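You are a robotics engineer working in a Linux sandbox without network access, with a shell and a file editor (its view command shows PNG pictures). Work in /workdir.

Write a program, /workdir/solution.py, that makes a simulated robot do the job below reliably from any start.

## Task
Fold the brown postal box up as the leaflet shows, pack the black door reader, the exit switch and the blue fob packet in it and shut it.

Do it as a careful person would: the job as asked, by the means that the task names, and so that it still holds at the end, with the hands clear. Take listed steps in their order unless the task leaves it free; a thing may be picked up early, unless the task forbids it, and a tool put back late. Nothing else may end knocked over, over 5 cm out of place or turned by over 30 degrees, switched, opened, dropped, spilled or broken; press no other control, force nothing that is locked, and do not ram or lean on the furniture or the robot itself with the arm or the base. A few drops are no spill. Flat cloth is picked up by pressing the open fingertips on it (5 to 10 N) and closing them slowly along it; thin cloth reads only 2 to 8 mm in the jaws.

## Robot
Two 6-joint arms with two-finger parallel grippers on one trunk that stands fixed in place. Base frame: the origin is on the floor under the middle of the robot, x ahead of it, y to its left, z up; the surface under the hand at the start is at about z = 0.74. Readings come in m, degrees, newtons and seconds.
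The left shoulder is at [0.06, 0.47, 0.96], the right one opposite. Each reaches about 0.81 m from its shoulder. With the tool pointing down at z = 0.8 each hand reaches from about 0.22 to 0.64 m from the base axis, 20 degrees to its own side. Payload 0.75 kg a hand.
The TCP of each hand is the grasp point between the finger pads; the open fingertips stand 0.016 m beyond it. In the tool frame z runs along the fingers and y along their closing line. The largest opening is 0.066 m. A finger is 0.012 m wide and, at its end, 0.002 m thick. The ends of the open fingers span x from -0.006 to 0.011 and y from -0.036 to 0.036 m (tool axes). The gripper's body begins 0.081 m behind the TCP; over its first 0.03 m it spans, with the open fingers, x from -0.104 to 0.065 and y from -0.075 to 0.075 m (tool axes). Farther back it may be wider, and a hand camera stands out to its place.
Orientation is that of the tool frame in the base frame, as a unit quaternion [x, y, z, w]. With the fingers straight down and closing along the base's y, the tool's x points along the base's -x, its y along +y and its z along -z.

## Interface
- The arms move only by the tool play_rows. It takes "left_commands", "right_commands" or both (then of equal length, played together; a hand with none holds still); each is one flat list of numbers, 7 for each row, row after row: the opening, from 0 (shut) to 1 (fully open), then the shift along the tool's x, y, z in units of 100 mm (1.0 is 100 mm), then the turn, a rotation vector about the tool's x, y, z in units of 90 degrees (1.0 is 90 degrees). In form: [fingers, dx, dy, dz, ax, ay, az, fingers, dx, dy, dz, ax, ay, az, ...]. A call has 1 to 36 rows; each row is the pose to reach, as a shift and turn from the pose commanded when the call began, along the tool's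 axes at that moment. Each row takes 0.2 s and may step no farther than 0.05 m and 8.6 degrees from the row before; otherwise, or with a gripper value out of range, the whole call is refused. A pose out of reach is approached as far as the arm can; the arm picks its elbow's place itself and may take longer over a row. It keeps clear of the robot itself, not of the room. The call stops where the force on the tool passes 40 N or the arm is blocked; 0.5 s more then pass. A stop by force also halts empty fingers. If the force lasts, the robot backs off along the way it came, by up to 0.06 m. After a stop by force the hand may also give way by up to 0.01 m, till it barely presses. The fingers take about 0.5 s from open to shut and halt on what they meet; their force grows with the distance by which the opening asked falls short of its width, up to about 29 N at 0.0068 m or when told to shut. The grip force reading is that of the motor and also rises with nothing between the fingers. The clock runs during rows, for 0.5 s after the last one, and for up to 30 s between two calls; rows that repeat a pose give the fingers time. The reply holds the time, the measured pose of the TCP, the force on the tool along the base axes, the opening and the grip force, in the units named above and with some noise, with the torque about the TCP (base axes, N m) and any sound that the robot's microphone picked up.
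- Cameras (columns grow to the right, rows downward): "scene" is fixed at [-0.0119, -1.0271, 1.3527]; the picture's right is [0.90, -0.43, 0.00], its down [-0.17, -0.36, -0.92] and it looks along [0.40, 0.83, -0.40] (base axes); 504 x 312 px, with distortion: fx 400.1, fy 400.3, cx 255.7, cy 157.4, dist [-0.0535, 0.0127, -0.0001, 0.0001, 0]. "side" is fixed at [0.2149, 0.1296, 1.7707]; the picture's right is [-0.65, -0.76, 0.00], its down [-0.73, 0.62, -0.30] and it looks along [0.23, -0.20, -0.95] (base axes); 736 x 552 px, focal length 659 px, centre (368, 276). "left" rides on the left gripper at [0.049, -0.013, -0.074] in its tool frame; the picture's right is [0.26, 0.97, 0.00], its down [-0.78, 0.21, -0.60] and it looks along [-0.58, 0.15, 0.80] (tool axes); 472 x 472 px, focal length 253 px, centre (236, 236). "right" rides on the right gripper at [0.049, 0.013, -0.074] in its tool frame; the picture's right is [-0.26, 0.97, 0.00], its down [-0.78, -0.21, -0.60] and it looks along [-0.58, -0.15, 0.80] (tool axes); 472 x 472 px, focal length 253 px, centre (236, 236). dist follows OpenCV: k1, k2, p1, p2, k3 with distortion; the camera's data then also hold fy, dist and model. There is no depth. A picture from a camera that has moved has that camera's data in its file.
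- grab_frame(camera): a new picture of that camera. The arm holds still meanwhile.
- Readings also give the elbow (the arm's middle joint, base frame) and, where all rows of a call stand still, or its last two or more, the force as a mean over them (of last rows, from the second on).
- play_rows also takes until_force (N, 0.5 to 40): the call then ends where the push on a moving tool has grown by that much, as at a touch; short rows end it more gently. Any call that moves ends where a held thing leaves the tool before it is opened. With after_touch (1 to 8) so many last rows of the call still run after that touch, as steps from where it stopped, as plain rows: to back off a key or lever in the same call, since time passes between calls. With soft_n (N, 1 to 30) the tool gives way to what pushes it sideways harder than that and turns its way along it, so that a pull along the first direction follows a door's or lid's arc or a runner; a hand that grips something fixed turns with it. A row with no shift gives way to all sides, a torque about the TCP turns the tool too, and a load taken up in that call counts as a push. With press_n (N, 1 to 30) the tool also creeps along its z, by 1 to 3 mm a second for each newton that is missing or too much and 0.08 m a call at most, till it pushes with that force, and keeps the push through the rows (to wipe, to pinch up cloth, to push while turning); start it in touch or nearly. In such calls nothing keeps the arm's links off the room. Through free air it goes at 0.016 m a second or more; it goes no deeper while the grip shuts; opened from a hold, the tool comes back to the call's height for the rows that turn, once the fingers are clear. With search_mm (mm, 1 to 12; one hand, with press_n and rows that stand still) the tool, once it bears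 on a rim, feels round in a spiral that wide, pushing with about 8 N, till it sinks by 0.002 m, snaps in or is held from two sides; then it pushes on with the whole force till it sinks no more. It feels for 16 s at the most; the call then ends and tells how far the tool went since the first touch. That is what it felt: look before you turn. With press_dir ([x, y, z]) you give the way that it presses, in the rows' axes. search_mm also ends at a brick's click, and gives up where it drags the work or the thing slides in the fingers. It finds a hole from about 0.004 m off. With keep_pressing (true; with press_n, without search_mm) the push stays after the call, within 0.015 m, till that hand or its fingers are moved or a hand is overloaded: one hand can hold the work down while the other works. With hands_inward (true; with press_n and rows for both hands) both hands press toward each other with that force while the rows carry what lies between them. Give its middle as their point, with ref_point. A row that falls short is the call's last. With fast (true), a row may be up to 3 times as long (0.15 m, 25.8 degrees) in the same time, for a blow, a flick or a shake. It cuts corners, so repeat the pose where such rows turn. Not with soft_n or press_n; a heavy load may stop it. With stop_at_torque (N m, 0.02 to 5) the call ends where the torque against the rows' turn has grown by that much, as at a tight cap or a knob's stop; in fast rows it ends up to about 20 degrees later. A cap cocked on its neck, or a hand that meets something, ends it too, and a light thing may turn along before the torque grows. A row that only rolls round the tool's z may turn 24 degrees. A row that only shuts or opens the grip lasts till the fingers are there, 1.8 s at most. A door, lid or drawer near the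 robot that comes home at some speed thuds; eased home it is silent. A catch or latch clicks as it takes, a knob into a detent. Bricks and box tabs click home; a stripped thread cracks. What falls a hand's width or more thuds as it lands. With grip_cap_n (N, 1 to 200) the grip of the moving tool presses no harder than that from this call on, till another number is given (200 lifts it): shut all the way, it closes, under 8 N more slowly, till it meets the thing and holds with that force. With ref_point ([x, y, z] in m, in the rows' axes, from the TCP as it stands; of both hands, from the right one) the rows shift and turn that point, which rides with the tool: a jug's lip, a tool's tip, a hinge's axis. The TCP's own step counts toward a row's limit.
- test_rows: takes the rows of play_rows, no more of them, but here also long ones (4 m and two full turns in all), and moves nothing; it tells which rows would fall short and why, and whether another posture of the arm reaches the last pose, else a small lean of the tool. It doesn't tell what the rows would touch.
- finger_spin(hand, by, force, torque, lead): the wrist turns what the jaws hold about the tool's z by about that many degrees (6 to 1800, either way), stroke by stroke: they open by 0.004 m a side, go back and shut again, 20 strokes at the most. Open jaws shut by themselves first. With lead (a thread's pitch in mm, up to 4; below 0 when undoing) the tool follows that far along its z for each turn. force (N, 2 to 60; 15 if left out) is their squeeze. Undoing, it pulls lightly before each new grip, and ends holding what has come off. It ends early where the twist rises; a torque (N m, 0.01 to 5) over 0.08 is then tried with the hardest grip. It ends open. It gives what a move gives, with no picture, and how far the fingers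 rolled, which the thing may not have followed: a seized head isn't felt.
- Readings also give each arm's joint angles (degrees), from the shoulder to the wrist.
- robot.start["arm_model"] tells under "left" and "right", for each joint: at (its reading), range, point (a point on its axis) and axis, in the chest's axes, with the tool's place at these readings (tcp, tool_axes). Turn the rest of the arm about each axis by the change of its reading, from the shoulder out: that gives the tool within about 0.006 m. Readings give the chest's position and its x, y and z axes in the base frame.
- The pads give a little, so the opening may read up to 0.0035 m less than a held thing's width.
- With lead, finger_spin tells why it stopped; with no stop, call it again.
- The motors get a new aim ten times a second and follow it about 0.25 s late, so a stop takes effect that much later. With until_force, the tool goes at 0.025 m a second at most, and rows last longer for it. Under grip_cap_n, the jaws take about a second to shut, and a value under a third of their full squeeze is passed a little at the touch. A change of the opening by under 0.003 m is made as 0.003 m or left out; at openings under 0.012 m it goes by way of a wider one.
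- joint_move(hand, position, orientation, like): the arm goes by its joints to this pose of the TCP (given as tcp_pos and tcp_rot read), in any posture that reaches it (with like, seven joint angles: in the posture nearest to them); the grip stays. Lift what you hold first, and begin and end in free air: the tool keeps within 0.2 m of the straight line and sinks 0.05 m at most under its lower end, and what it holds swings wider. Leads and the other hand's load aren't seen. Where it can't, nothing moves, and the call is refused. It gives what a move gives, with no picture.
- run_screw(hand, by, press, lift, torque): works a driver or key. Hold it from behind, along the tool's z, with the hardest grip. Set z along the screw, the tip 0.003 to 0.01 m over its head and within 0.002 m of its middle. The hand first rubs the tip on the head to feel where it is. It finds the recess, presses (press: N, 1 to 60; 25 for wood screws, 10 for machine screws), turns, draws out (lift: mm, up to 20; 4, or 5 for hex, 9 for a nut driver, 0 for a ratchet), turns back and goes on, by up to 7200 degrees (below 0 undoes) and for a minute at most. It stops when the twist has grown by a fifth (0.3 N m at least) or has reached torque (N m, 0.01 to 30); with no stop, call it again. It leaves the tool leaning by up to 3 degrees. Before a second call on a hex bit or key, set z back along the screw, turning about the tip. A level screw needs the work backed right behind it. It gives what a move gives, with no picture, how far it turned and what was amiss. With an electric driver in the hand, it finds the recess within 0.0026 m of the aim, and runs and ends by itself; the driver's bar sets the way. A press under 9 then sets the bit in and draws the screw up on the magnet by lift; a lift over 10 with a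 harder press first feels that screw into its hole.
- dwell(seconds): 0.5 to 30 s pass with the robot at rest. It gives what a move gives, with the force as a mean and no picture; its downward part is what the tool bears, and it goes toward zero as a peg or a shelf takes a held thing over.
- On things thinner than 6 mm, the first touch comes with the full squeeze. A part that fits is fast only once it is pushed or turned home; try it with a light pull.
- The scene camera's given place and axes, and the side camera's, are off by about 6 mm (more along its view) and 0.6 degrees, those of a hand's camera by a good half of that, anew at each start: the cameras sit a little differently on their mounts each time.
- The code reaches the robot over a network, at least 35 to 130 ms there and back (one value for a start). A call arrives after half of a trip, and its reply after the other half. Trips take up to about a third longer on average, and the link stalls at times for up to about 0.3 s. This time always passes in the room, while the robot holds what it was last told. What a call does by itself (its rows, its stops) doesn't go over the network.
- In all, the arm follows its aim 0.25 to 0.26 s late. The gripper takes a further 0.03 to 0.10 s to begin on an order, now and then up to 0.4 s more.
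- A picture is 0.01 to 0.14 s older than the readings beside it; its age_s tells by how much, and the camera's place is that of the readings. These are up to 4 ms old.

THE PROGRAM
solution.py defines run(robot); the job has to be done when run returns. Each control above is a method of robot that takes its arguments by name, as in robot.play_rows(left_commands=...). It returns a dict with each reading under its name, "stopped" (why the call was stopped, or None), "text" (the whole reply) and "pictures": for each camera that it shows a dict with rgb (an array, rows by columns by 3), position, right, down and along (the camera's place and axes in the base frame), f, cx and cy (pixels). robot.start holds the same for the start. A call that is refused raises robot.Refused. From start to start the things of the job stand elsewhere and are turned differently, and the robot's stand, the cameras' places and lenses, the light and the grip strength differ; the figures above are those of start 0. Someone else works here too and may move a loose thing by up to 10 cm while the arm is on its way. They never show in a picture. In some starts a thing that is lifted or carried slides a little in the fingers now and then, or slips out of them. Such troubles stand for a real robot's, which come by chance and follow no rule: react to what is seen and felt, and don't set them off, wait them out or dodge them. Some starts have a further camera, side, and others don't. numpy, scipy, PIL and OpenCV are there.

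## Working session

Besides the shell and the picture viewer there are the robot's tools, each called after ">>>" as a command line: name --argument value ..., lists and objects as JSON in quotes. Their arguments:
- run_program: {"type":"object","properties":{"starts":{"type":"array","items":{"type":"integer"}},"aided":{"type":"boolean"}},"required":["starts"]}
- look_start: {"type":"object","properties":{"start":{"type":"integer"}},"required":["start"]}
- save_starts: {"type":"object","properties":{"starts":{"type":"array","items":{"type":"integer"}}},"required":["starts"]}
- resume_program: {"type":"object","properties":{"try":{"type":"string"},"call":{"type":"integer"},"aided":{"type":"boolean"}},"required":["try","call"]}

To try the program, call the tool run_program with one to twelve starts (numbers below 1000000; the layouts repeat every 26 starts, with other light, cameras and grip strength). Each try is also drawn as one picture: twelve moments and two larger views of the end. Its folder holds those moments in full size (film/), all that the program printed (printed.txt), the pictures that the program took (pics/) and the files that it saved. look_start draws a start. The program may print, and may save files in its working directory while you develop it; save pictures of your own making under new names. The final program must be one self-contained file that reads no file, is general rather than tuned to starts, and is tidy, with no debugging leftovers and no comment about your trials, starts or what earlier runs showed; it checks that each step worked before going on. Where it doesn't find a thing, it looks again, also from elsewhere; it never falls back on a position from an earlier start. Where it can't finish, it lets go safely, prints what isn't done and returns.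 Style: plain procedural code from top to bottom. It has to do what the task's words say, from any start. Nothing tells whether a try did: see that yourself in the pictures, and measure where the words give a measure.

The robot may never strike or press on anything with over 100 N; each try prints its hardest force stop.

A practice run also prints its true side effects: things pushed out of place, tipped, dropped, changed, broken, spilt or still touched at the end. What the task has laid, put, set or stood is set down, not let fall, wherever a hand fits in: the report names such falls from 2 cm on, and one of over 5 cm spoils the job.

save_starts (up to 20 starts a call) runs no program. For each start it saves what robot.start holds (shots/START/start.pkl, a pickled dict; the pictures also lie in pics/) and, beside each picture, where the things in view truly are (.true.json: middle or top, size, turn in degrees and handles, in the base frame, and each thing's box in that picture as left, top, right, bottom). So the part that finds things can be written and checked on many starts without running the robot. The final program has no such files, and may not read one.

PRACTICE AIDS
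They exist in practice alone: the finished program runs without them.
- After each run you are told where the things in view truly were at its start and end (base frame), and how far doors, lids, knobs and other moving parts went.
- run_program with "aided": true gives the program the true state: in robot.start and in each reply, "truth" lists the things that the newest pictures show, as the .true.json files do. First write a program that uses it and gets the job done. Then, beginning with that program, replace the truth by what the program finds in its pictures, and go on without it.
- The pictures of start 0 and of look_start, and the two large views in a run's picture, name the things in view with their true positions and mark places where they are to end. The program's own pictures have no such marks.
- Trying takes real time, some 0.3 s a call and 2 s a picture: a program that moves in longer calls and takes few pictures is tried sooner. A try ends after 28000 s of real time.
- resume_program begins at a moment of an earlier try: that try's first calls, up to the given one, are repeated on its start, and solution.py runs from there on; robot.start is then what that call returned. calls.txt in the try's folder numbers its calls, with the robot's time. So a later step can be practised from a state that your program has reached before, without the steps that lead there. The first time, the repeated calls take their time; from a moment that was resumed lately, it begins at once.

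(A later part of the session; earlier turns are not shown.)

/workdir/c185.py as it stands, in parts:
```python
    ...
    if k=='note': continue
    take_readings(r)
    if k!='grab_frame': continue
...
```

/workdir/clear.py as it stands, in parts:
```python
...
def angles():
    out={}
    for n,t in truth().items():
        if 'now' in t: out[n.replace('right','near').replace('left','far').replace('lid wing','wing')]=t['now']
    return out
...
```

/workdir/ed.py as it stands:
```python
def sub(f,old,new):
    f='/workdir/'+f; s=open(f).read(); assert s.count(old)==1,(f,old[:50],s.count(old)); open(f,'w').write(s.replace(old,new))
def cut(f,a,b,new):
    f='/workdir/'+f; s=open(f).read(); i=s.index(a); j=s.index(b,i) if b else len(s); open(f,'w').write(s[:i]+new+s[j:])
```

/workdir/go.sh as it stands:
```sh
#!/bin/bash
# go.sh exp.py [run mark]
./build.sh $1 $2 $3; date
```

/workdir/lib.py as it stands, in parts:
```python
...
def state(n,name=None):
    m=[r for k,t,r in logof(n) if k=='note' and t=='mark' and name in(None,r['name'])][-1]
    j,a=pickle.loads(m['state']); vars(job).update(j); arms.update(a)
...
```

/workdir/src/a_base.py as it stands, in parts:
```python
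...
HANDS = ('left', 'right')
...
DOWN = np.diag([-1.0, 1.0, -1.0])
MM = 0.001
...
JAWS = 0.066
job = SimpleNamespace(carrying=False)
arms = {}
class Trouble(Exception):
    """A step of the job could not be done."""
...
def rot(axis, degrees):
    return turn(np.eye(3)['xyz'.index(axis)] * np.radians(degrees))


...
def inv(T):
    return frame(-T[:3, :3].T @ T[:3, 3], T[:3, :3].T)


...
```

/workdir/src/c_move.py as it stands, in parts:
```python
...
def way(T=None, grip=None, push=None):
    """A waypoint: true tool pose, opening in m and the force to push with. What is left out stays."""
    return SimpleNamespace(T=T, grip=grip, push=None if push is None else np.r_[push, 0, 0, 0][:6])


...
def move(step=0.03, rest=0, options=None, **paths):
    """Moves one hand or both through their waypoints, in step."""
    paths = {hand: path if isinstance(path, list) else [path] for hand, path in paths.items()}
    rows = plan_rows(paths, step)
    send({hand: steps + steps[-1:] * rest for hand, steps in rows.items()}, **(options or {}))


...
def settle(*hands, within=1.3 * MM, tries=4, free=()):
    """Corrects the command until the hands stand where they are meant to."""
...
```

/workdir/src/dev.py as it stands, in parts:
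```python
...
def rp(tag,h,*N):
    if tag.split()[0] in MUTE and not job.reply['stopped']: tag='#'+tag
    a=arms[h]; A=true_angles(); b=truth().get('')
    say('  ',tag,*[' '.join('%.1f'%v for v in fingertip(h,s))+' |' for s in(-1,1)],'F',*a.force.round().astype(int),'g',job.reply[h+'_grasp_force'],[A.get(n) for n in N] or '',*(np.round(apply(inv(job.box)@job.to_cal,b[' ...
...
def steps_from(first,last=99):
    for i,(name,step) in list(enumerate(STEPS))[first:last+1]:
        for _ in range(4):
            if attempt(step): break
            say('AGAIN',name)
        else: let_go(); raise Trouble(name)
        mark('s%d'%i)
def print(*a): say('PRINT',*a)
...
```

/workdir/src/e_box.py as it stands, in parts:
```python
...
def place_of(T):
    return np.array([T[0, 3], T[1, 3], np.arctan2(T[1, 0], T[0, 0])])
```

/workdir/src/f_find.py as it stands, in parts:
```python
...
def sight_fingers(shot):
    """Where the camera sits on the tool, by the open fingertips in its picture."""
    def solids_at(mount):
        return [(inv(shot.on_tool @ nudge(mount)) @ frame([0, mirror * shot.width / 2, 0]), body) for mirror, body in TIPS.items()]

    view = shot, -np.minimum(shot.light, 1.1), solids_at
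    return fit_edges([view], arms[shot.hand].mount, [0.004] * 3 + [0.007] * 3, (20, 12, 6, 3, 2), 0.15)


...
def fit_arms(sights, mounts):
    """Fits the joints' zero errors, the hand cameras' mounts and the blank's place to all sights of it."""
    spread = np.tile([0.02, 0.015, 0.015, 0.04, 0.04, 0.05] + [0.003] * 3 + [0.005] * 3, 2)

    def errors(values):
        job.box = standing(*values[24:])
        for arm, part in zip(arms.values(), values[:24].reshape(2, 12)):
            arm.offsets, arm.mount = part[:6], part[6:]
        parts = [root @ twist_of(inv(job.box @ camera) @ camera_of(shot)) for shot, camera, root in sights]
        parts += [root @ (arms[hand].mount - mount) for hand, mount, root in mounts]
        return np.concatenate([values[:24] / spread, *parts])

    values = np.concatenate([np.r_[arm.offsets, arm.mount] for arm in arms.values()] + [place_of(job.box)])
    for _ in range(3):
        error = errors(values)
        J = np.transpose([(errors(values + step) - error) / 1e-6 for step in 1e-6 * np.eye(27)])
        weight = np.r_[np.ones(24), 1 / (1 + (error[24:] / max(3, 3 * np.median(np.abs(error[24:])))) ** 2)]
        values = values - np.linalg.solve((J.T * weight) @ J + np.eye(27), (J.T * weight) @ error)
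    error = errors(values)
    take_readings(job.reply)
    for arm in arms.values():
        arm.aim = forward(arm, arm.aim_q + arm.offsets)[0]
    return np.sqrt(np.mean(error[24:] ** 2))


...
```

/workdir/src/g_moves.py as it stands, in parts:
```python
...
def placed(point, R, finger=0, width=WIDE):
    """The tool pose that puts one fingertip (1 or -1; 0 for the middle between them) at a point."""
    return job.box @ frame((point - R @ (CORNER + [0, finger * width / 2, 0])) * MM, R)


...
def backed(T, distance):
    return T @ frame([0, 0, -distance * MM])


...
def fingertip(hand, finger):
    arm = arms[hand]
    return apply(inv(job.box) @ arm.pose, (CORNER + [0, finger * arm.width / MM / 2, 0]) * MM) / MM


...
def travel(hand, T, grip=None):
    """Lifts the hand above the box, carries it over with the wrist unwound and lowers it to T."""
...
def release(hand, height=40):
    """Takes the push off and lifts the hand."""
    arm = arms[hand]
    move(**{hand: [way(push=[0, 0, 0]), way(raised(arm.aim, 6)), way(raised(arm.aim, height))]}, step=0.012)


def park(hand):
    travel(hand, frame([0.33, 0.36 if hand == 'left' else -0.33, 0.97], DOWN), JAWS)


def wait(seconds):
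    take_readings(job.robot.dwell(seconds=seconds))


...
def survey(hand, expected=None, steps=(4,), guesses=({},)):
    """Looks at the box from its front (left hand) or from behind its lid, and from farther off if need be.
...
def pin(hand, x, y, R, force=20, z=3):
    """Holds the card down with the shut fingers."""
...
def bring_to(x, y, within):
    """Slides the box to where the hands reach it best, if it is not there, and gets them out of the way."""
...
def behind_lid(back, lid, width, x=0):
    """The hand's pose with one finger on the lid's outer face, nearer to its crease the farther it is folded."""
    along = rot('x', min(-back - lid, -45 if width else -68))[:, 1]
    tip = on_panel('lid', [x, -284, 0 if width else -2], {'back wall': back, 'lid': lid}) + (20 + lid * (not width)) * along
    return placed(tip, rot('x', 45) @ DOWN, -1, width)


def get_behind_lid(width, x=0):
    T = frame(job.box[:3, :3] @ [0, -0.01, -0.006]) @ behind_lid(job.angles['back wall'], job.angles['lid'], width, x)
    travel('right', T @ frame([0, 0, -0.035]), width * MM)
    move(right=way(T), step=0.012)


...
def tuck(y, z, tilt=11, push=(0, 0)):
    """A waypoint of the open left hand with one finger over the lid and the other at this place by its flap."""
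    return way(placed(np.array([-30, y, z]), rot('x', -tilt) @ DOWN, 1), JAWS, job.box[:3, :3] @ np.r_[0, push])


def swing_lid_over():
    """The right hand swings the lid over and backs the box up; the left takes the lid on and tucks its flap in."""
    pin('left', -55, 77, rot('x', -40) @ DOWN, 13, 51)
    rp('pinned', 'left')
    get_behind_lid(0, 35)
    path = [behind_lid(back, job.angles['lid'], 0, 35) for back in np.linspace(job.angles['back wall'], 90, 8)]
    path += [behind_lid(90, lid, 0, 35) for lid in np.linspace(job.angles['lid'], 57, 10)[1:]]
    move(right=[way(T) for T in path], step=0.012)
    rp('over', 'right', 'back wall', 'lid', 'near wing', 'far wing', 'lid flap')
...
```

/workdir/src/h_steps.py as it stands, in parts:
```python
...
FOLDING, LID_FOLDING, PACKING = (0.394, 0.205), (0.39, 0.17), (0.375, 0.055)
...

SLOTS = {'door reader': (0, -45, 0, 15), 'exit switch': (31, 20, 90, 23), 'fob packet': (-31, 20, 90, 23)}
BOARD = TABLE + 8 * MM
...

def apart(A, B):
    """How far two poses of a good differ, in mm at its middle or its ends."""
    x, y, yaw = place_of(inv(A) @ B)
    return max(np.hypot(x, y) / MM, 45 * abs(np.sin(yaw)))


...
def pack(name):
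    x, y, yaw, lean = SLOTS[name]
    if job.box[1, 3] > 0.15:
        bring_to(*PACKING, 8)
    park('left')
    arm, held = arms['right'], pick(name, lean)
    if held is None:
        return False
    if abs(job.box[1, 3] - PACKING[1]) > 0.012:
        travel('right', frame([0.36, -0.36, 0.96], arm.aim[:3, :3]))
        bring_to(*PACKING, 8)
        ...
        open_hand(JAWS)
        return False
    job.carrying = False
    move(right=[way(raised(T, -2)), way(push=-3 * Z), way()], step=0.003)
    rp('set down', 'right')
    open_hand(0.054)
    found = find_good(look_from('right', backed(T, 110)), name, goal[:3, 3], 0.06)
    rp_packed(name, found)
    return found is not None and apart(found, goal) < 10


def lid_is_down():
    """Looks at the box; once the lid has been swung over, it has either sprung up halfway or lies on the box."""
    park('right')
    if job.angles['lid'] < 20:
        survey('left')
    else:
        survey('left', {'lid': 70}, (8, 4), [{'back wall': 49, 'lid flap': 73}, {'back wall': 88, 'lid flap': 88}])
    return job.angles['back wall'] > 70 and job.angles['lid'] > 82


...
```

View /tmp/a.png

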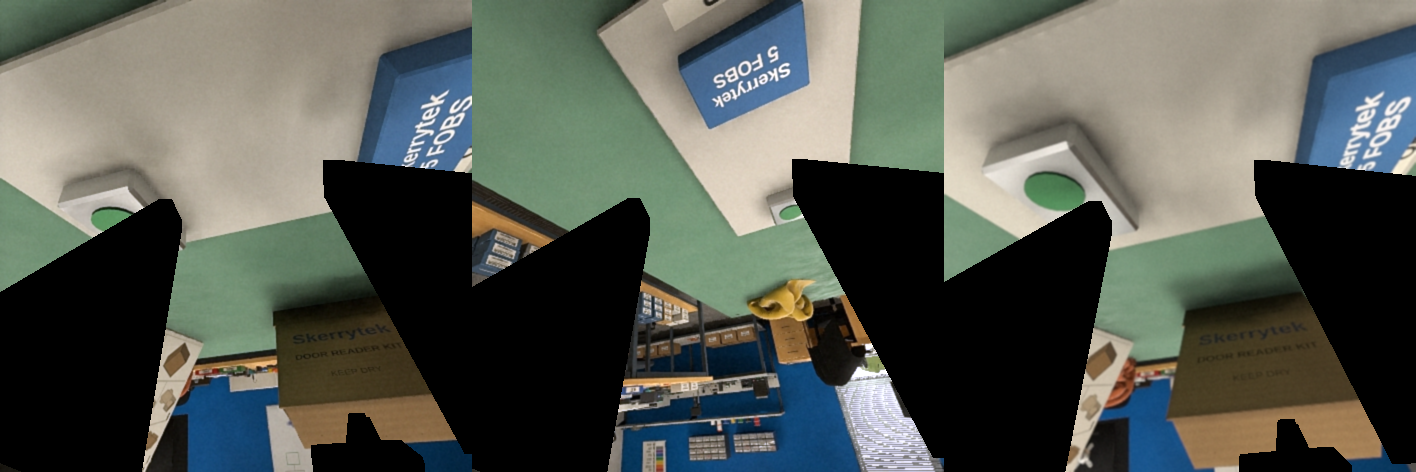

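```bash
cd /workdir && sed -i "s/^    take_readings(r)/    if 'left_tcp_pos' in r: take_readings(r)/" c185.py && python3 c185.py
```

```text
find [451.2   39.37  -2.14] 0.996742671009772
fit [451.73  50.35  -2.88] 0.9958333333333333
left 82 249 0.08616037741072863 [ 0.   -0.13  0.02  1.3   1.62  0.3 ] [ 1.83  2.26  1.09 -0.48 -0.13  0.67] [438.27  46.8   -2.23]
left 82 249 0.08616028645072372 [ 0.   -0.13  0.02  1.3   1.62  0.3 ] [ 1.83  2.26  1.09 -0.48 -0.13  0.67] [438.27  46.8   -2.23]
left 82 97 0.29183446450538614 [ 0.   -0.17  0.11  1.4   1.66  1.45] [ 1.26  2.35  1.15 -1.39  2.12  2.04] [439.1   46.28  -1.03]
left 82 97 0.2918331043919443 [-0.   -0.17  0.11  1.4   1.66  1.45] [ 1.26  2.35  1.15 -1.39  2.12  2.04] [439.1   46.28  -1.03]
fit [454.51  37.36  -1.19] 0.7629179331306991
right 82 304 1.747104997319808 [ 0.8   0.17  0.17 -0.18 -0.95 -0.78] [-0.37  0.73  9.2   0.29 -0.68  0.48] [446.41  51.13   0.3 ]
right 82 304 0.3242966244836872 [ 0.63 -0.11  0.04 -0.18 -0.52 -0.98] [-0.67  0.69 13.02  0.24 -0.6   0.51] [447.12  52.02   0.36]
right 75 101 0.5927283471331102 [ 0.56 -0.32  0.27  0.03 -0.43 -1.14] [-0.91  0.39 12.69  1.2  -3.76 -0.59] [446.48  50.96   0.39]
right 75 101 0.5940291516808447 [ 0.56 -0.32  0.27  0.03 -0.43 -1.14] [-0.91  0.39 12.67  1.19 -3.77 -0.59] [446.48  50.96   0.39]
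```

```bash
cd /workdir && cat > mo.py <<'E'
from lib import *
M=[]
for d in sorted(glob.glob('runs/07[156]_start*')):
    try: state(d[5:],'s0')
    except Exception: continue
    for h in HANDS: M.append(np.r_[np.degrees(arms[h].offsets),arms[h].mount*1000])
M=np.array(M); print(len(M)); print('mean',M.mean(0)); print('std',M.std(0)); print('max',np.abs(M).max(0)); print(np.sort(M[:,8]))
E
python3 mo.py
```

```text
70
mean [-0.15 -0.16  0.12  0.45 -0.11 -0.61  0.12  0.31 -0.22  0.02  0.74 -0.34]
std [0.94 0.26 0.41 2.37 1.43 2.16 1.89 1.74 4.31 3.83 3.42 4.06]
max [ 2.66  0.63  0.91  6.06  3.75  5.83  4.74  5.3  13.61  9.    7.87  9.39]
[-9.82 -9.38 -7.71 -7.62 -7.34 -6.75 -6.48 -6.37 -6.24 -6.07 -5.64 -5.36 -4.69 -4.61 -3.48 -2.82 -2.28 -2.11 -2.07 -1.83 -1.82 -1.75 -1.72 -1.64 -1.46 -1.43 -0.9  -0.88 -0.73 -0.55 -0.4
 -0.4  -0.31 -0.06  0.01  0.23  0.33  0.39  0.46  0.69  0.75  0.99  1.55  1.58  1.62  1.62  1.64  1.75  2.17  2.21  2.3   2.45  2.47  2.54  2.72  2.82  2.83  2.87  2.9   2.93  3.34  3.85
  4.04  4.89  4.94  5.05  5.58  6.36 10.51 13.61]
```

```bash
cd /workdir && cat ed.py && cat > /tmp/p.py <<'E'
import sys; sys.path.insert(0,'/workdir')
from ed import *
sub('src/f_find.py',"+ [0.003] * 3 + [0.005] * 3, 2)","+ [0.003, 0.003, 0.006] + [0.005] * 3, 2)")
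sub('src/f_find.py',"    for _ in range(3):\n        error = errors(values)","    for _ in range(6):\n        error = errors(values)")
sub('src/f_find.py',"[0.004] * 3 + [0.007] * 3, (20","[0.004, 0.004, 0.008] + [0.007] * 3, (20")
E
python3 /tmp/p.py; time python3 c185.py
```

```text
def sub(f,old,new):
    f='/workdir/'+f; s=open(f).read(); assert s.count(old)==1,(f,old[:50],s.count(old)); open(f,'w').write(s.replace(old,new))
def cut(f,a,b,new):
    f='/workdir/'+f; s=open(f).read(); i=s.index(a); j=s.index(b,i) if b else len(s); open(f,'w').write(s[:i]+new+s[j:])
find [451.2   39.37  -2.14] 0.996742671009772
fit [451.73  50.35  -2.88] 0.9958333333333333
left 82 249 0.0839222706175892 [ 0.   -0.13  0.01  1.3   1.62  0.3 ] [ 1.82  2.26  1.11 -0.47 -0.12  0.65] [438.27  46.78  -2.23]
left 82 249 0.08392227061809274 [ 0.   -0.13  0.01  1.3   1.62  0.3 ] [ 1.82  2.26  1.11 -0.47 -0.12  0.65] [438.27  46.78  -2.23]
left 82 97 0.29138702294459384 [ 0.   -0.17  0.11  1.4   1.66  1.48] [ 1.26  2.35  1.16 -1.27  2.14  2.05] [439.17  46.23  -1.  ]
left 82 97 0.29138702293342333 [ 0.   -0.17  0.11  1.4   1.66  1.48] [ 1.26  2.35  1.16 -1.27  2.14  2.05] [439.17  46.23  -1.  ]
fit [452.03  37.6   -2.07] 0.875
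right 82 306 0.24297383675485268 [ 0.59 -0.15  0.02 -0.17 -0.45 -1.03] [-0.69  0.68 13.51  0.28 -0.63  0.52] [447.15  52.01   0.37]
right 82 306 0.24297383643914455 [ 0.59 -0.15  0.02 -0.17 -0.45 -1.03] [-0.69  0.68 13.51  0.28 -0.63  0.52] [447.15  52.01   0.37]
right 74 101 0.5926212330052729 [ 0.54 -0.34  0.27  0.04 -0.42 -1.2 ] [-0.93  0.39 12.84  1.43 -3.67 -0.53] [446.49  50.85   0.41]
right 74 101 0.5926655338726982 [ 0.54 -0.34  0.27  0.04 -0.42 -1.2 ] [-0.93  0.39 12.84  1.43 -3.67 -0.53] [446.49  50.85   0.41]
real	0m1.394s
user	0m1.496s
sys	0m0.052s
```

```bash
cd /workdir && awk '/MARK s9/{f=1} f' runs/076_start186/out.txt | cut -c1-190; cat runs/076_start186/printed.txt | tail -5
```

```text
[512] MARK s9 t=1052
[516] see l [379  56   0] err [-1.7  0.4 -0.5] nw=97(91) q 296 0.99  
[518]    pinned -54.4 74.3 50.9 | -54.4 74.3 50.9 | F 0 0 16 g 25.8  1 -1 1  
[521]    over 38.1 -17.4 100.1 | 38.1 -17.4 100.1 | F 0 0 3 g 24.2 [None, 52.2, 90.7, 91.7, 73.2] 1 -1 1  
[530]    tuck -32.8 1.9 86.1 | -32.4 66.6 73.4 | F 2 -2 -1 g 0.1 [89.7, 67.6, 90.7, None, 101.9] 1 -1 1  
[531]    tuck -30.8 1.9 80.6 | -30.4 66.5 67.9 | F 0 2 2 g 0.0 [89.4, 70.8, 90.7, None, 103.6] 2 0 1  
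[532]    tuck -30.5 2.0 78.5 | -30.1 66.5 65.2 | F 0 1 3 g 0.0 [89.5, 72.0, 90.7, None, 104.5] 2 0 1  
[533]    tucked -30.4 2.9 73.5 | -30.0 67.5 60.4 | F -2 2 4 g 0.0 [89.6, 75.2, 90.7, None, 103.3] 2 0 1  
[541] STOP stopped in row 1 (left hand): the force on the tool passed its limit at 42 N (the readings are from after the 
[543]    pressed -26.1 19.8 73.2 | -26.4 85.6 70.4 | F 0 0 13 g 0.1 [86.0, 79.8, 90.7, None, 88.7] 5 12 1  
[549] see l [383  68  -2] err [ -2.1 -15.4  -2.6] l=115(80) lf=73(89) nw=97(91) q 150 0.66 no 
[549] see l [383  68  -2] err [ -2.2 -15.5  -2.5] l=79(80) nw=97(91) q 251 1.00  
[550] AGAIN shut the box
[554] see l [383  68  -2] err [-0.8  0.9  0. ] l=115(80) lf=73(89) nw=97(91) q 145 0.66 no 
[554] see l [383  68  -2] err [-0.9  0.8 -0. ] l=79(80) nw=97(91) q 251 1.00  
[558]    pinned -55.5 76.6 50.6 | -55.5 76.6 50.6 | F 0 -1 13 g 25.9  1 0 1  
[560] JUMP door reader [382.  20. 752.] [406.  32. 752.] -171.0 0
[561]    over 38.1 -21.4 98.9 | 38.1 -21.4 98.9 | F -1 -1 0 g 23.9 [77.7, 58.3, 88.1, 87.4, 73.6] 17 16 1  
[570]    tuck -30.5 1.7 86.0 | -30.5 66.4 73.4 | F 2 -2 0 g 0.1 [85.2, 74.6, 89.8, None, 96.4] 17 7 1  
[571]    tuck -30.6 2.4 78.3 | -30.7 67.1 65.9 | F -1 4 2 g 0.0 [85.6, 77.4, 89.8, None, 97.1] 18 8 1  
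[572]    tuck -29.6 1.4 75.6 | -29.6 66.0 62.6 | F -1 2 3 g 0.0 [85.8, 78.6, 89.8, None, 100.1] 18 7 1  
[573]    tucked -30.0 2.2 71.4 | -29.7 66.9 58.6 | F -1 2 4 g 0.3 [86.1, 80.7, 89.8, None, 99.5] 18 7 1  
[577]    pressed -29.3 29.7 47.8 | -29.4 95.6 48.5 | F 0 1 0 g 0.0 [89.1, 92.5, 89.8, None, 87.5] 18 13 1  
[583] see l [400  79  10] err [  1.9 -12.8   1.8] l=116(93) lf=73(87) nw=97(90) q 135 0.65 no 
[583] see l [401  79  10] err [  2.2 -12.8   1.9] l=68(93) nw=97(90) q 214 0.88  
[584] AGAIN shut the box
[588] see l [401  79  10] err [-0.6  0.2 -0.2] l=121(93) lf=73(87) nw=97(90) q 147 0.65 no 
[588] see l [401  79  10] err [-0.7  0.1 -0.2] l=90(93) nw=97(90) q 209 1.00  
[592]    pressed -29.3 29.4 49.5 | -29.5 95.3 50.2 | F 1 0 1 g 0.1 [None, 92.9, 89.8, 89.3, 86.8] 0 0 1  
[598] see l [401  79  10] err [-0.7 -0.1 -0.3] l=125(93) lf=73(87) nw=97(90) q 130 0.62 no 
[598] see l [401  79  10] err [-0.7 -0.1 -0.3] l=90(93) nw=97(90) q 207 1.00  
[599] MARK s10 t=1243
```

```bash
cd /workdir && for d in runs/07[56]_start*; do echo -n "${d:5:3}/${d:14} "; grep -m1 "tucked" $d/out.txt | cut -c10-130; echo; done | grep -v '^$' | grep tucked; cat tf.py; python3 tf.py 076_start186 528 543 l bw l lf
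```

```text
075/168 tucked -31.2 3.7 71.3 | -30.7 68.3 58.4 | F -1 2 3 g 0.0 [89.9, 75.3, 90.6, None, 106.5] 1 1 1  
075/169 tucked -29.1 1.6 73.1 | -28.9 66.4 60.0 | F -1 2 4 g 0.0 [90.3, 74.3, 90.7, None, 108.7] 1 0 1  
075/170 tucked -29.3 2.1 72.9 | -28.8 66.8 59.9 | F -1 1 3 g 0.6 [90.5, 74.2, 90.6, None, 110.6] 0 1 1  
075/171 tucked -31.0 2.7 73.6 | -31.0 67.4 60.4 | F -1 2 4 g 0.0 [90.5, 73.7, 90.5, None, 107.3] 0 0 1  
075/173 tucked -30.3 2.8 69.4 | -30.3 67.6 56.9 | F -1 1 3 g 0.0 [90.5, 77.9, 90.7, None, 105.1] -1 0 1  
075/174 tucked -30.1 2.2 72.6 | -29.7 66.7 59.2 | F 0 0 2 g 0.1 [90.4, 75.1, 90.5, None, 106.0] 0 -1 1  
075/175 tucked -30.0 3.2 70.4 | -29.6 67.7 57.2 | F -1 2 3 g 1.1 [88.4, 77.9, 90.8, None, 103.7] 1 0 1  
075/176 tucked -31.0 4.2 69.8 | -31.0 68.8 57.0 | F 0 2 3 g 0.0 [90.2, 76.6, 90.7, None, 103.8] 0 1 1  
075/177 tucked -30.2 2.3 71.8 | -30.1 67.1 58.6 | F -1 1 4 g 0.1 [87.8, 78.8, 90.3, None, 101.8] 1 0 1  
075/178 tucked -29.3 2.4 72.0 | -29.6 67.0 58.8 | F 0 1 3 g 0.2 [89.2, 76.3, 90.6, None, 105.6] 0 0 1  
075/179 tucked -30.2 1.5 72.7 | -30.2 66.2 59.4 | F 0 2 3 g 0.2 [90.5, 74.6, 90.8, None, 108.8] 0 0 1  
076/172 tucked -29.4 3.0 72.3 | -29.5 67.7 59.3 | F 0 1 3 g 0.1 [90.5, 75.8, 90.5, None, 106.2] 0 -1 1  
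076/175 tucked -29.2 2.7 72.1 | -28.9 67.4 59.1 | F 0 1 4 g 0.6 [90.1, 74.9, 90.8, None, 107.6] 1 0 1  
076/180 tucked -29.8 2.9 72.6 | -29.7 67.4 59.6 | F -1 1 3 g 1.2 [90.2, 75.3, 90.9, None, 104.6] 1 -1 1  
076/181 tucked -30.4 3.3 72.7 | -30.5 67.9 59.7 | F 0 2 3 g 0.0 [90.5, 75.5, 90.8, None, 103.6] -1 -1 1  
076/182 tucked -27.4 2.3 73.1 | -27.4 66.9 59.7 | F -1 1 3 g 1.0 [89.0, 75.8, 91.1, None, 105.7] 3 0 1  
076/183 tucked -29.2 3.8 72.5 | -29.5 68.5 59.5 | F -1 1 3 g 0.3 [90.5, 75.8, 90.9, None, 103.5] 0 0 1  
076/184 tucked -29.0 3.4 72.8 | -29.2 68.1 59.8 | F 0 1 3 g 0.0 [90.4, 74.8, 91.2, None, 106.5] 1 -1 1  
076/186 tucked -30.4 2.9 73.5 | -30.0 67.5 60.4 | F -2 2 4 g 0.0 [89.6, 75.2, 90.7, None, 103.3] 2 0 1  
076/187 tucked -30.7 2.6 70.5 | -30.7 67.4 57.9 | F 0 1 4 g 0.4 [88.8, 77.3, 90.5, None, 103.5] 2 -1 1  
076/188 tucked -30.6 1.7 72.3 | -30.4 66.2 59.1 | F -1 1 4 g 0.6 [88.4, 76.6, 90.2, None, 105.3] 0 0 1  
076/189 tucked -29.5 3.0 70.2 | -29.7 67.7 57.5 | F 0 2 3 g 0.7 [90.5, 76.3, 90.6, None, 107.1] -1 0 1  
# python3 tf.py 059_start57 a b hand names... : fingertips in the true box frame, call by call
exec(open('lib.py').read())
d=glob.glob(f'runs/{sys.argv[1]}*')[0]; a,b=int(sys.argv[2]),int(sys.argv[3]); h={'l':'left','r':'right'}[sys.argv[4]]; names=sys.argv[5:]
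L=pickle.load(open(d+'/log.pkl','rb')); src=open(d+'/solution.py').read()
n=int(src.split('\nN0 = ')[1].split()[0]) if '\nN0 = ' in src else 0
st=[r for k,t,r in L if k=='note' and 'state' in r]
job.reply=L[0][2]
r=([r for r in st if r['n']<=a] or st)[-1]; j,A=pickle.loads(r['state']); vars(job).update(j); arms.update(A)
for k,arg,r in L[1:]:
    if k=='note': continue
    n+=1
    if a<=n<=b and k!='grab_frame':
        take_readings(r); B,_,TT=truth_of(r)
        if B is not None: job.box=B
        T={ab(k):t for k,t in TT.items()}
        print(n,k[:2],*[' '.join('%.1f'%v for v in fingertip(h,s))+' |' for s in(-1,1)],'F',*arms[h].force.round().astype(int),'g',r[h+'_grasp_force'],[T.get(x,{}).get('now',T.get(x,{}).get('centre')) for x in names],(place_of(job.box)*[1000,1000,57.3]).round(),(r.get('stopped') or '')[:40])
528 pl -36.3 2.0 80.1 | -35.2 66.8 67.9 | F -2 4 2 g 0.2 [89.7, 71.3, 104.3] [381.  55.   1.] 
529 pl -35.8 1.9 82.4 | -35.0 66.6 70.2 | F 2 -1 0 g 0.1 [89.6, 70.1, 103.5] [381.  55.   1.] 
530 pl -34.5 2.5 86.1 | -33.5 67.2 73.4 | F 2 -2 -1 g 0.1 [89.7, 67.6, 101.9] [381.  55.   1.] 
531 pl -33.1 2.2 80.6 | -32.4 66.8 67.9 | F 0 2 2 g 0.0 [89.4, 70.8, 103.6] [381.  55.   0.] 
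532 pl -32.9 2.3 78.5 | -32.1 66.9 65.2 | F 0 1 3 g 0.0 [89.5, 72.0, 104.5] [381.  55.   0.] 
533 pl -32.7 3.3 73.5 | -32.1 67.9 60.4 | F -2 2 4 g 0.0 [89.6, 75.2, 103.3] [381.  55.   0.] 
534 pl -31.4 10.3 74.6 | -33.8 74.8 61.3 | F 2 -4 -1 g 0.1 [90.4, 74.8, 94.3] [383.  66.  -2.] 
535 pl -30.4 7.1 73.4 | -32.6 72.3 71.4 | F -5 6 22 g 0.1 [85.9, 79.8, 88.5] [383.  68.  -2.] 
536 pl -30.4 7.1 73.3 | -32.7 72.0 71.3 | F -6 6 27 g 0.1 [85.8, 79.8, 88.5] [383.  68.  -2.] 
537 pl -30.4 7.0 73.3 | -32.8 71.9 71.3 | F -5 8 30 g 0.1 [85.8, 79.8, 88.5] [383.  68.  -2.] 
538 pl -30.4 7.0 73.2 | -32.8 71.9 71.2 | F -4 7 31 g 0.0 [85.8, 79.8, 88.5] [383.  68.  -2.] 
539 pl -30.2 7.0 73.3 | -32.7 71.9 71.2 | F -6 7 34 g 0.2 [85.8, 79.8, 88.4] [383.  68.  -2.] 
540 pl -30.3 6.9 73.1 | -32.6 72.1 71.1 | F -6 7 34 g 0.1 [85.8, 79.9, 88.4] [383.  68.  -2.] 
541 pl -30.7 7.1 73.7 | -33.1 73.0 71.5 | F 1 0 2 g 0.1 [86.0, 79.8, 88.7] [384.  67.  -2.] stopped in row 1 (left hand): the force 
542 pl -31.3 6.8 73.2 | -33.8 72.6 70.5 | F 0 -1 12 g 0.0 [86.0, 79.7, 88.7] [384.  67.  -2.] 
543 dw -31.2 6.8 73.2 | -34.0 72.5 70.4 | F 0 0 13 g 0.1 [86.0, 79.8, 88.7] [384.  67.  -2.] 
```

```bash
cd /workdir && for s in 184 187; do awk '/MARK s6/{f=1} /MARK s7/{f=0} f' runs/076_start$s/out.txt | cut -c1-150; echo; done
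```

```text
[388] MARK s6 t=837
[397] see l [378  53   0] err [ 0.7  1.8 -0.3] nw=97(91) q 298 0.99  
[402] good dr [ 480. -248.  748.] err [-4. -4. -0.] 1 q 0.85
[410] see l [379 105   1] err [ 0.9  1.4 -0.3] q 300 1.00  
[414] good dr [ 483. -246.  748.] err [-0. -2. -0.] 0 q 0.87
[418] good dr [ 484. -246.  748.] err [ 0. -2. -0.] -2 q 0.75
[419]    lowered 128.9 -349.4 15.3 | 73.7 -363.5 15.5 | F 0 0 1 g 0.1  0 -1 1  
[421]    touched 129.4 -347.7 8.5 | 74.0 -362.2 8.5 | F -2 -2 7 g 1.6  0 -1 1  
[424]    gripped 124.5 -354.1 11.2 | 82.1 -364.9 11.1 | F 3 1 0 g 10.2  0 -1 1  
[426] heard thud
[435] see l [378  53   0] err [ 0.8  0.9 -0.3] q 290 1.00  
[438] AGAIN pack the door reader
[442] good dr [ 484. -280.  748.] err [-4. -3. -0.] 0 q 0.83
[451] see l [375  67   0] err [ 1.1  1.  -0.4] nw=96(91) q 290 0.99  
[455] good dr [ 486. -278.  748.] err [-2. -1. -0.] -1 q 0.79
[459] good dr [ 486. -278.  748.] err [-2. -1. -0.] -2 q 0.64
[460]    lowered 140.2 -347.0 15.6 | 83.3 -354.2 15.5 | F -2 -1 0 g 0.0  -1 -1 1  
[462]    touched 140.9 -346.9 8.5 | 83.6 -354.2 8.3 | F -5 -3 8 g 1.2  -1 -1 1  
[464]    gripped 134.9 -346.8 10.7 | 91.4 -352.4 10.6 | F 2 1 0 g 10.7  -1 -1 1  
[469] good dr [376.  23. 804.] err [1. 3. 1.] 0 q 0.64
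[469]    carried -6.6 -67.9 66.5 | -6.8 -24.2 66.1 | F 2 3 -2 g 10.1  -1 -1 1  
[471]    set down -6.4 -68.0 5.9 | -6.4 -24.3 5.8 | F 0 -1 7 g 9.5  -1 -1 1  
[476] good dr [377.  21. 743.] err [ 1.  2. -0.] -2 q 0.82
[476] packed door reader seen [  2. -46.   0.] true [  2. -47.  12.] (-178.0, 0)

[410] MARK s6 t=854
[417] see l [374  54   0] err [-2.2  0.7 -0.5] nw=100(90) q 317 0.99  
[422] good dr [ 247. -310.  748.] err [ 4. -4. -0.] 1 q 0.65
[425] good dr [ 244. -310.  748.] err [ 0. -3. -0.] 2 q 0.75
[429] good dr [ 243. -309.  748.] err [-1. -3. -0.] 3 q 0.65
[430]    lowered -104.7 -370.8 15.3 | -161.3 -364.6 15.5 | F -1 -1 1 g 0.0  2 -1 1  
[431]    touched -104.6 -369.8 7.8 | -161.1 -364.0 8.1 | F -4 -6 11 g 0.0  2 -1 1  
[434]    gripped -111.8 -374.9 8.6 | -155.2 -370.1 9.2 | F -1 0 3 g 10.1  2 -1 1  
[439] good dr None err False False q 0.43
[439]    carried -5.1 -66.6 70.8 | -4.9 -23.0 70.8 | F 0 -1 0 g 9.5  2 -1 1  
[441]    set down -5.0 -67.4 5.1 | -4.8 -23.8 4.9 | F -1 -2 6 g 9.5  2 -1 1  
[446] good dr [385.   8. 743.] err [ 1.  2. -0.] 0 q 0.78
[446] packed door reader seen [ 11. -46.  -2.] true [  8. -48.  12.] (-2.0, 0)
[446] AGAIN pack the door reader
[450] good dr None err False False q 0.22
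[453] good dr None err False False q 0.19
[456] good dr None err False False q 0.37
[459] good dr None err False False q 0.43
[462] good dr [384.   5. 748.] err [-1. -2.  5.] 0 q 0.76
[465] good dr [382.   8. 748.] err [-2.  2.  5.] 0 q 0.76
[468] good dr [383.   9. 748.] err [-2.  3.  5.] 0 q 0.72
[469]    lowered 3.8 -73.6 14.7 | 6.0 -16.9 14.6 | F -2 -3 0 g 0.2  2 0 1  
[474]    touched 5.5 -71.1 3.7 | 7.4 -14.5 3.9 | F -5 -6 10 g 0.0  3 1 1  
[478]    gripped 1.3 -64.9 9.1 | 2.9 -21.4 9.3 | F 1 3 0 g 8.5  4 1 1  
[483] good dr [378.   9. 805.] err [ 1.  1. -0.] 0 q 0.73
[483]    carried -6.6 -67.4 70.4 | -6.6 -23.8 70.2 | F 2 4 -2 g 9.7  4 1 1  
[485]    set down -9.9 -65.0 8.2 | -9.9 -21.4 8.2 | F -1 -3 11 g 9.5  4 1 1  
[490] good dr [374.  11. 743.] err [ 1.  2. -0.] 0 q 0.78
[490] packed door reader seen [  0. -43.   0.] true [ -4. -46.  12.] (0.0, 0)
```

```bash
cd /workdir && grep -c . runs/*/out.txt | wc -l; for f in $(grep -l "MARK s7" runs/*/out.txt); do n=$(grep -c "AGAIN pack" $f); [ $n -gt 0 ] && { echo "== $f"; grep -B4 -A1 "AGAIN pack" $f | cut -c1-110 | grep -v "see l" | grep -v -e lowered -e touched; }; done | head -120; grep -l "MARK s7" runs/*/out.txt | wc -l
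```

```text
148
== runs/059_start53/out.txt
[450] good es [ 329. -313.  748.] err [-6.  1. -0.] 1 q 0.93
[454]    gripped -55.0 -390.4 13.9 | -53.5 -347.0 14.2 | F 1 1 1 g 11.8  0 -1 1  
[457] AGAIN pack the exit switch
[461] good es [ 314. -313.  748.] err [-1. -0. -0.] -1 q 0.76
== runs/064_start146/out.txt
[414] good dr [ 336. -323.  748.] err [-0. -0. -0.] 0 q 0.81
[418]    gripped -19.8 -384.3 14.4 | -62.9 -377.5 14.1 | F 0 0 1 g 10.4  -1 0 1  
[421] AGAIN pack the door reader
[425] good dr [ 335. -332.  748.] err [-0.  0. -0.] 0 q 0.70
== runs/065_start142/out.txt
[452]    gripped 133.7 -332.8 15.6 | 92.2 -346.1 15.1 | F 3 2 -1 g 10.5  1 -1 1  
[465] AGAIN pack the exit switch
[469] good es [ 482. -266.  748.] err [-5. -4. -0.] 2 q 0.89
== runs/065_start148/out.txt
[431] good es [ 398. -302.  748.] err [ 11. -26.  -0.] 21 q 0.74
[435] good es [ 388. -280.  748.] err [ 1. -4. -0.] -4 q 0.73
[438] good es [ 387. -279.  748.] err [ 1. -3. -0.] -3 q 0.83
[441] good es [ 395. -302.  748.] err [  8. -26.  -0.] 15 q 0.74
[442] AGAIN pack the exit switch
[446] good es [ 387. -280.  748.] err [ 0. -4. -0.] -1 q 0.79
--
[460] good es [ 397. -302.  748.] err [ 11. -26.  -0.] 19 q 0.75
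[464] good es [ 388. -280.  748.] err [ 1. -4. -0.] -3 q 0.74
[467] good es [ 387. -279.  748.] err [ 0. -3. -0.] -2 q 0.86
[469] good es [ 397. -302.  748.] err [ 10. -26.  -0.] 18 q 0.72
[470] AGAIN pack the exit switch
[474] good es [ 387. -280.  748.] err [ 0. -4. -0.] -1 q 0.79
--
[489] good es [ 397. -302.  748.] err [ 11. -26.  -0.] 19 q 0.73
[493] good es [ 388. -280.  748.] err [ 2. -3. -0.] -3 q 0.76
[496] good es [ 387. -279.  748.] err [ 0. -3. -0.] -2 q 0.82
[498] good es [ 397. -302.  748.] err [ 11. -26.  -0.] 19 q 0.73
[499] AGAIN pack the exit switch
[503] good es [ 387. -281.  748.] err [ 0. -4. -0.] -1 q 0.79
--
[518] good es [ 397. -302.  748.] err [ 10. -26.  -0.] 17 q 0.73
[522] good es [ 388. -280.  748.] err [ 1. -4. -0.] -2 q 0.76
[525] good es [ 387. -279.  748.] err [ 1. -3. -0.] -2 q 0.83
[528] good es [ 397. -302.  748.] err [ 10. -26.  -0.] 19 q 0.75
[529] AGAIN pack the exit switch
[535] Traceback (most recent call last):
== runs/071_start159/out.txt
[467] good dr [ 521. -399.  748.] err [-3. -2. -0.] 0 q 0.93
[470] good dr [ 523. -401.  748.] err [-1. -4. -0.] 0 q 0.87
[471] JUMP door reader [ 522. -401.  757.] [ 494. -392.  757.] -91.0 0
[474] good dr None err False False q 0.47
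[475] AGAIN pack the door reader
[479] good dr [ 492. -391.  748.] err [-4. -2. -0.] 1 q 0.84
[482] good dr [ 493. -393.  748.] err [-3. -5. -0.] 0 q 0.75
[485] good dr [ 492. -393.  748.] err [-4. -5. -0.] -1 q 0.69
[488] AGAIN pack the door reader
[492] good dr [ 492. -391.  748.] err [-4. -3. -0.] 1 q 0.83
--
[559]    carried -9.3 13.6 70.9 | -53.1 13.6 71.0 | F -2 -4 0 g 11.0  0 1 1  
[561]    set down -5.9 22.8 11.2 | -49.7 23.0 11.1 | F -1 -3 10 g 11.6  0 1 1  
[566] good fp [349.  86. 743.] err [0. 0. 1.] 1 q 0.93
[566] packed fob packet seen [-27.  30.  90.] true [-27.  29.  11.] (-91.0, 0)
[566] AGAIN pack the fob packet
[570] good fp None err False False q 0.16
== runs/071_start164/out.txt
[460]    gripped 68.6 -437.2 12.0 | 25.1 -441.5 11.6 | F 2 1 -1 g 10.1  -1 0 1  
[462] heard thud
[464] AGAIN pack the door reader
[468] good dr [ 410. -291.  748.] err [ 0. -4.  2.] -2 q 0.83
== runs/075_start170/out.txt
[472] good dr [ 419. -473.  748.] err [ 0. -0. -0.] -1 q 0.82
[475] good dr [ 417. -471.  748.] err [-2.  2. -0.] -1 q 0.89
[476] JUMP door reader [ 424. -474.  757.] [ 437. -446.  757.] -175.0 0
[478] good dr None err False False q 0.44
[479] AGAIN pack the door reader
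[483] good dr None err False False q 0.48
== runs/075_start176/out.txt
[433] good dr [ 467. -407.  748.] err [-3.  1. -0.] -2 q 0.61
[437] good dr [ 466. -408.  748.] err [-4.  0. -0.] -3 q 0.83
[439] good dr [ 466. -407.  748.] err [-4.  0. -0.] -3 q 0.79
[442] AGAIN pack the door reader
[446] good dr [ 467. -407.  748.] err [-3.  1. -0.] -1 q 0.74
== runs/076_start184/out.txt
[424]    gripped 124.5 -354.1 11.2 | 82.1 -364.9 11.1 | F 3 1 0 g 10.2  0 -1 1  
[426] heard thud
[438] AGAIN pack the door reader
[442] good dr [ 484. -280.  748.] err [-4. -3. -0.] 0 q 0.83
== runs/076_start187/out.txt
[439]    carried -5.1 -66.6 70.8 | -4.9 -23.0 70.8 | F 0 -1 0 g 9.5  2 -1 1  
[441]    set down -5.0 -67.4 5.1 | -4.8 -23.8 4.9 | F -1 -2 6 g 9.5  2 -1 1  
[446] good dr [385.   8. 743.] err [ 1.  2. -0.] 0 q 0.78
[446] packed door reader seen [ 11. -46.  -2.] true [  8. -48.  12.] (-2.0, 0)
[446] AGAIN pack the door reader
[450] good dr None err False False q 0.22
59
```

```bash
cd /workdir && cat > /tmp/p.py <<'E'
import sys; sys.path.insert(0,'/workdir')
from ed import *
cut('src/g_moves.py','def swing_lid_over():',None,'''def backstop(distance):
    """A waypoint of the shut right hand at this distance behind the back wall."""
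    return way(backed(placed(np.array([20, -86, 38]), rot('x', 45) @ DOWN, 0, 0), distance))


def swing_lid_over():
    """The right hand swings the lid over, and the left takes it on."""
    pin('left', -55, 77, rot('x', -40) @ DOWN, 13, 51)
    rp('pinned', 'left')
    get_behind_lid(0, 35)
    path = [behind_lid(back, job.angles['lid'], 0, 35) for back in np.linspace(job.angles['back wall'], 90, 8)]
    path += [behind_lid(90, lid, 0, 35) for lid in np.linspace(job.angles['lid'], 57, 10)[1:]]
    move(right=[way(T) for T in path], step=0.012)
    rp('over', 'right', 'back wall', 'lid', 'near wing', 'far wing', 'lid flap')
    job.angles.update({'back wall': 50, 'lid': 42})
    release('left', 8)
    move(left=[way(placed(np.array([-50, 125, 80]), rot('x', -35) @ DOWN, 1, 0)),
               way(placed(np.array([-40, 125, 160]), rot('x', -20) @ DOWN, 1, 0)), tuck(110, 160), tuck(85, 160)])
    move(left=[tuck(88, 130), tuck(98, 88, push=(0, -2))], step=0.008)
    move(right=[way(backed(arms['right'].aim, 20)), backstop(50)])


def tuck_flap_in(height):
    """The right hand backs the box up while the left pushes the flap in at this height and lowers it behind the front wall."""
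    move(right=backstop(8))
    settle('right', within=2 * MM, tries=2)
    move(right=[backstop(0), way(push=job.box[:3, :3] @ Y * 1.5)], step=0.004)
    for inward, height in ((68, height), (65, 64), (62, 64)):
        move(left=[tuck(84, height + 6, push=(-2, -2)), tuck(inward, height, push=(-3, -2))], step=0.004)
        settle('left', within=2.5 * MM, tries=2)
        for y, z, tilt in ((inward - 1, height - 8, 11), (inward + 1, 58, 11), (70, 56, 10), (71, 56, 6)):
            rp('tuck', 'left', 'back wall', 'lid', 'near wing', 'far wing', 'lid flap')
            if arms['left'].force[2] < 10:
                move(left=tuck(y, max(z, 58 if tilt > 10 else z), tilt, (-3, -2)), step=0.004)
        rp('tucked', 'left', 'back wall', 'lid', 'near wing', 'far wing', 'lid flap')
        if arms['left'].force[2] < 10:
            move(left=tuck(88, 57, 6, (0, -1)), right=way(push=[0, 0, 0]), step=0.004)
            return
    raise Trouble('the flap does not go in')


def press_lid_home():
    """Tells whether the lid went down level with the walls."""
    move(left=[tuck(92, 60, 0, (0, -2)), tuck(92, 53, 0, (0, -2))], step=0.004)
    for load in range(4, 17, 2):
        if fingertip('left', -1)[2] < 51 or arms['left'].force[2] > 18:
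            break
        move(left=way(push=-load * Z))
    home = fingertip('left', -1)[2] < 57
    wait(8 if home else 0.5)
    rp('pressed', 'left', 'back wall', 'lid', 'near wing', 'far wing', 'lid flap')
    move(right=way(backed(arms['right'].aim, 60)))
    release('left', 60)
    return home
''')
sub('src/g_moves.py',"((inward - 1, height - 8, 11), (inward + 1, 58, 11), (70, 56, 10), (71, 56, 6))","((inward - 1, (height + 58) / 2, 11), (inward + 1, 59, 11), (70, 56, 10), (71, 56, 6))")
sub('src/g_moves.py',"tuck(y, max(z, 58 if tilt > 10 else z), tilt, (-3, -2))","tuck(y, z, tilt, (-3, -2))")
cut('src/h_steps.py','def lid_is_down():','STEPS = ','''def look_at_lid():
    """Once the lid has been swung over, it has either sprung up halfway or lies on the box."""
    park('right')
    if job.angles['lid'] < 20:
        survey('left')
    else:
        survey('left', {'lid': 70}, (8, 4), [{'back wall': 49, 'lid flap': 73}, {'back wall': 88, 'lid flap': 88}])


def shut_box():
    look_at_lid()
    if job.angles['back wall'] > 70:
        travel('right', backstop(50).T, 0)
        travel('left', tuck(98, 80).T, JAWS)
        tuck_flap_in(64)
    else:
        bring_to(*PACKING, 22)
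        swing_lid_over()
        tuck_flap_in(74)
    home = press_lid_home()
    look_at_lid()
    park('left')
    return home and job.angles['back wall'] > 70 and job.angles['lid'] > 82


''')
sub('src/h_steps.py',"SLOTS = {'door reader': (0, -45, 0, 15), 'exit switch': (31, 20, 90, 23), 'fob packet': (-31, 20, 90, 23)}",
"SLOTS = {  # place in the box, turn, the hand's lean, the room along the good's length\n    'door reader': (0, -45, 0, 15, 30), 'exit switch': (31, 20, 90, 23, 11), 'fob packet': (-31, 20, 90, 23, 11)}")
sub('src/h_steps.py',"    x, y, yaw, lean = SLOTS[name]\n","    x, y, yaw, lean, room = SLOTS[name]\n")
sub('src/h_steps.py',"    return found is not None and apart(found, goal) < 10\n","    return found is not None and apart(goal, found, room) < 10\n")
sub('src/h_steps.py','''def apart(A, B):
    """How far two poses of a good differ, in mm at its middle or its ends."""
    x, y, yaw = place_of(inv(A) @ B)
    return max(np.hypot(x, y) / MM, 45 * abs(np.sin(yaw)))''','''def apart(A, B, free=0):
    """How far two poses of a good differ, in mm at its middle or its ends, beyond a free shift along its length."""
    x, y, yaw = place_of(inv(A) @ B)
    return max(np.hypot(max(0, abs(x) / MM - free), y / MM), 45 * abs(np.sin(yaw)))''')
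sub('src/h_steps.py',"(0, -45, 0, 15, 30), 'exit switch': (31, 20, 90, 23, 11), 'fob packet': (-31, 20, 90, 23, 11)","(0, -45, 0, 15, 20), 'exit switch': (31, 20, 90, 23, 2), 'fob packet': (-31, 20, 90, 23, 2)")
E
python3 /tmp/p.py && cat > x3.py <<'E'
def main(robot):
    steps_from(10)
E
./go.sh x3.py runs/076_start186 s9
```

```text
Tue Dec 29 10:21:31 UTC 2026resume call 512
```

>>> resume_program --try "076_start186" --call 512 --aided true

```text
start 186: the program ran to its end; ended at 1130 s after 34 calls; force stops 0; side effects: none; picture: runs/077_start186/film.png
truly, at the start (base frame, m): brown postal box middle [0.35, 0.1, 0.741], turned -180.0 degrees; black door reader middle [0.435, -0.419, 0.757], turned -109.0 degrees; brown postal box inside top [0.35, 0.098, 0.743], turned -180.0 degrees; exit switch middle [0.355, -0.392, 0.757], turned -109.0 degrees; blue fob packet middle [0.276, -0.365, 0.756], turned -109.0 degrees; brown postal box right back ear middle [0.235, -0.006, 0.741], turned to 0.0 degrees (shut 90.0, open 0.0); brown postal box back wall middle [0.35, -0.006, 0.741], turned to -0.0 degrees (shut 90.0, open 0.0); brown postal box right lid wing middle [0.245, -0.11, 0.741], turned to 0.0 degrees (shut 90.0, open 0.0); brown postal box lid middle [0.35, -0.107, 0.741], turned to 0.0 degrees (shut 90.0, open 0.0); order board middle [0.35, -0.39, 0.744], turned -109.0 degrees; brown postal box right side middle [0.234, 0.1, 0.741], turned to 0.0 degrees (shut 90.0, open 0.0); brown postal box left back ear middle [0.465, -0.006, 0.741], turned to 0.0 degrees (shut 90.0, open 0.0); brown postal box left lid wing middle [0.455, -0.11, 0.741], turned to 0.0 degrees (shut 90.0, open 0.0); brown postal box lid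 flap middle [0.35, -0.203, 0.741], turned to 0.0 degrees (shut 90.0, open 0.0); brown postal box left side middle [0.466, 0.1, 0.741], turned to 0.0 degrees (shut 90.0, open 0.0); brown postal box right front ear middle [0.234, 0.207, 0.741], turned to -0.0 degrees (shut 90.0, open 0.0)
truly, at the end (base frame, m): brown postal box middle [0.382, 0.058, 0.741], turned 180.0 degrees; black door reader middle [0.38, 0.01, 0.752], turned 179.0 degrees; brown postal box inside top [0.382, 0.057, 0.743], turned 180.0 degrees; exit switch middle [0.414, 0.081, 0.752], turned -91.0 degrees; blue fob packet middle [0.352, 0.076, 0.751], turned -92.0 degrees; order board middle [0.35, -0.39, 0.744], turned -109.0 degrees; brown postal box wall top middle [0.383, 0.137, 0.79], turned to 90.3 degrees (shut 90.0, open 0.0); brown postal box front wall middle [0.383, 0.14, 0.766], turned to 89.4 degrees (shut 90.0, open 0.0); brown postal box lid flap middle [0.383, 0.128, 0.774], turned to 88.3 degrees (shut 90.0, open 0.0); brown postal box inner wall middle [0.383, 0.133, 0.766], turned to 88.9 degrees (shut 90.0, open 0.0); brown postal box left front ear middle [0.445, 0.136, 0.766], turned to 89.6 degrees (shut 90.0, open 0.0); brown postal box lid middle [0.382, 0.051, 0.792], turned to 91.0 degrees (shut 90.0, open 0.0); brown postal box right lid wing middle [0.295, 0.055, 0.773], turned to 90.7 degrees (shut 90.0, open 0.0); brown postal box right side middle [0.291, 0.059, 0.766], turned to 90.0 degrees (shut 90.0, open 0.0); brown postal box back wall middle [0.382, -0.025, 0.766], turned to 87.2 degrees (shut 90.0, open 0.0); brown postal box right back ear middle [0.317, -0.02, 0.765], turned to 89.4 degrees (shut 90.0, open 0.0)
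truly, parts that move: brown postal box right back ear turns from 90 (shut) to 0 (open) degrees: 0 at the start, -69.8 to 154.2 on the way, 89.4 at the end; brown postal box back wall turns from 90 (shut) to 0 (open) degrees: -0 at the start, -1 to 90.5 on the way, 87.2 at the end; brown postal box right lid wing turns from 90 (shut) to 0 (open) degrees: 0 at the start, 0 to 161.6 on the way, 90.7 at the end; brown postal box lid turns from 90 (shut) to 0 (open) degrees: 0 at the start, -0.9 to 91 on the way, 91 at the end; brown postal box right side turns from 90 (shut) to 0 (open) degrees: 0 at the start, 0 to 158.1 on the way, 90 at the end; brown postal box left back ear turns from 90 (shut) to 0 (open) degrees: 0 at the start, -72.5 to 152.5 on the way, 89.4 at the end; brown postal box left lid wing turns from 90 (shut) to 0 (open) degrees: 0 at the start, 0 to 155 on the way, 91.6 at the end; brown postal box lid flap turns from 90 (shut) to 0 (open) degrees: 0 at the start, 0 to 124.7 on the way, 88.3 at the end
```

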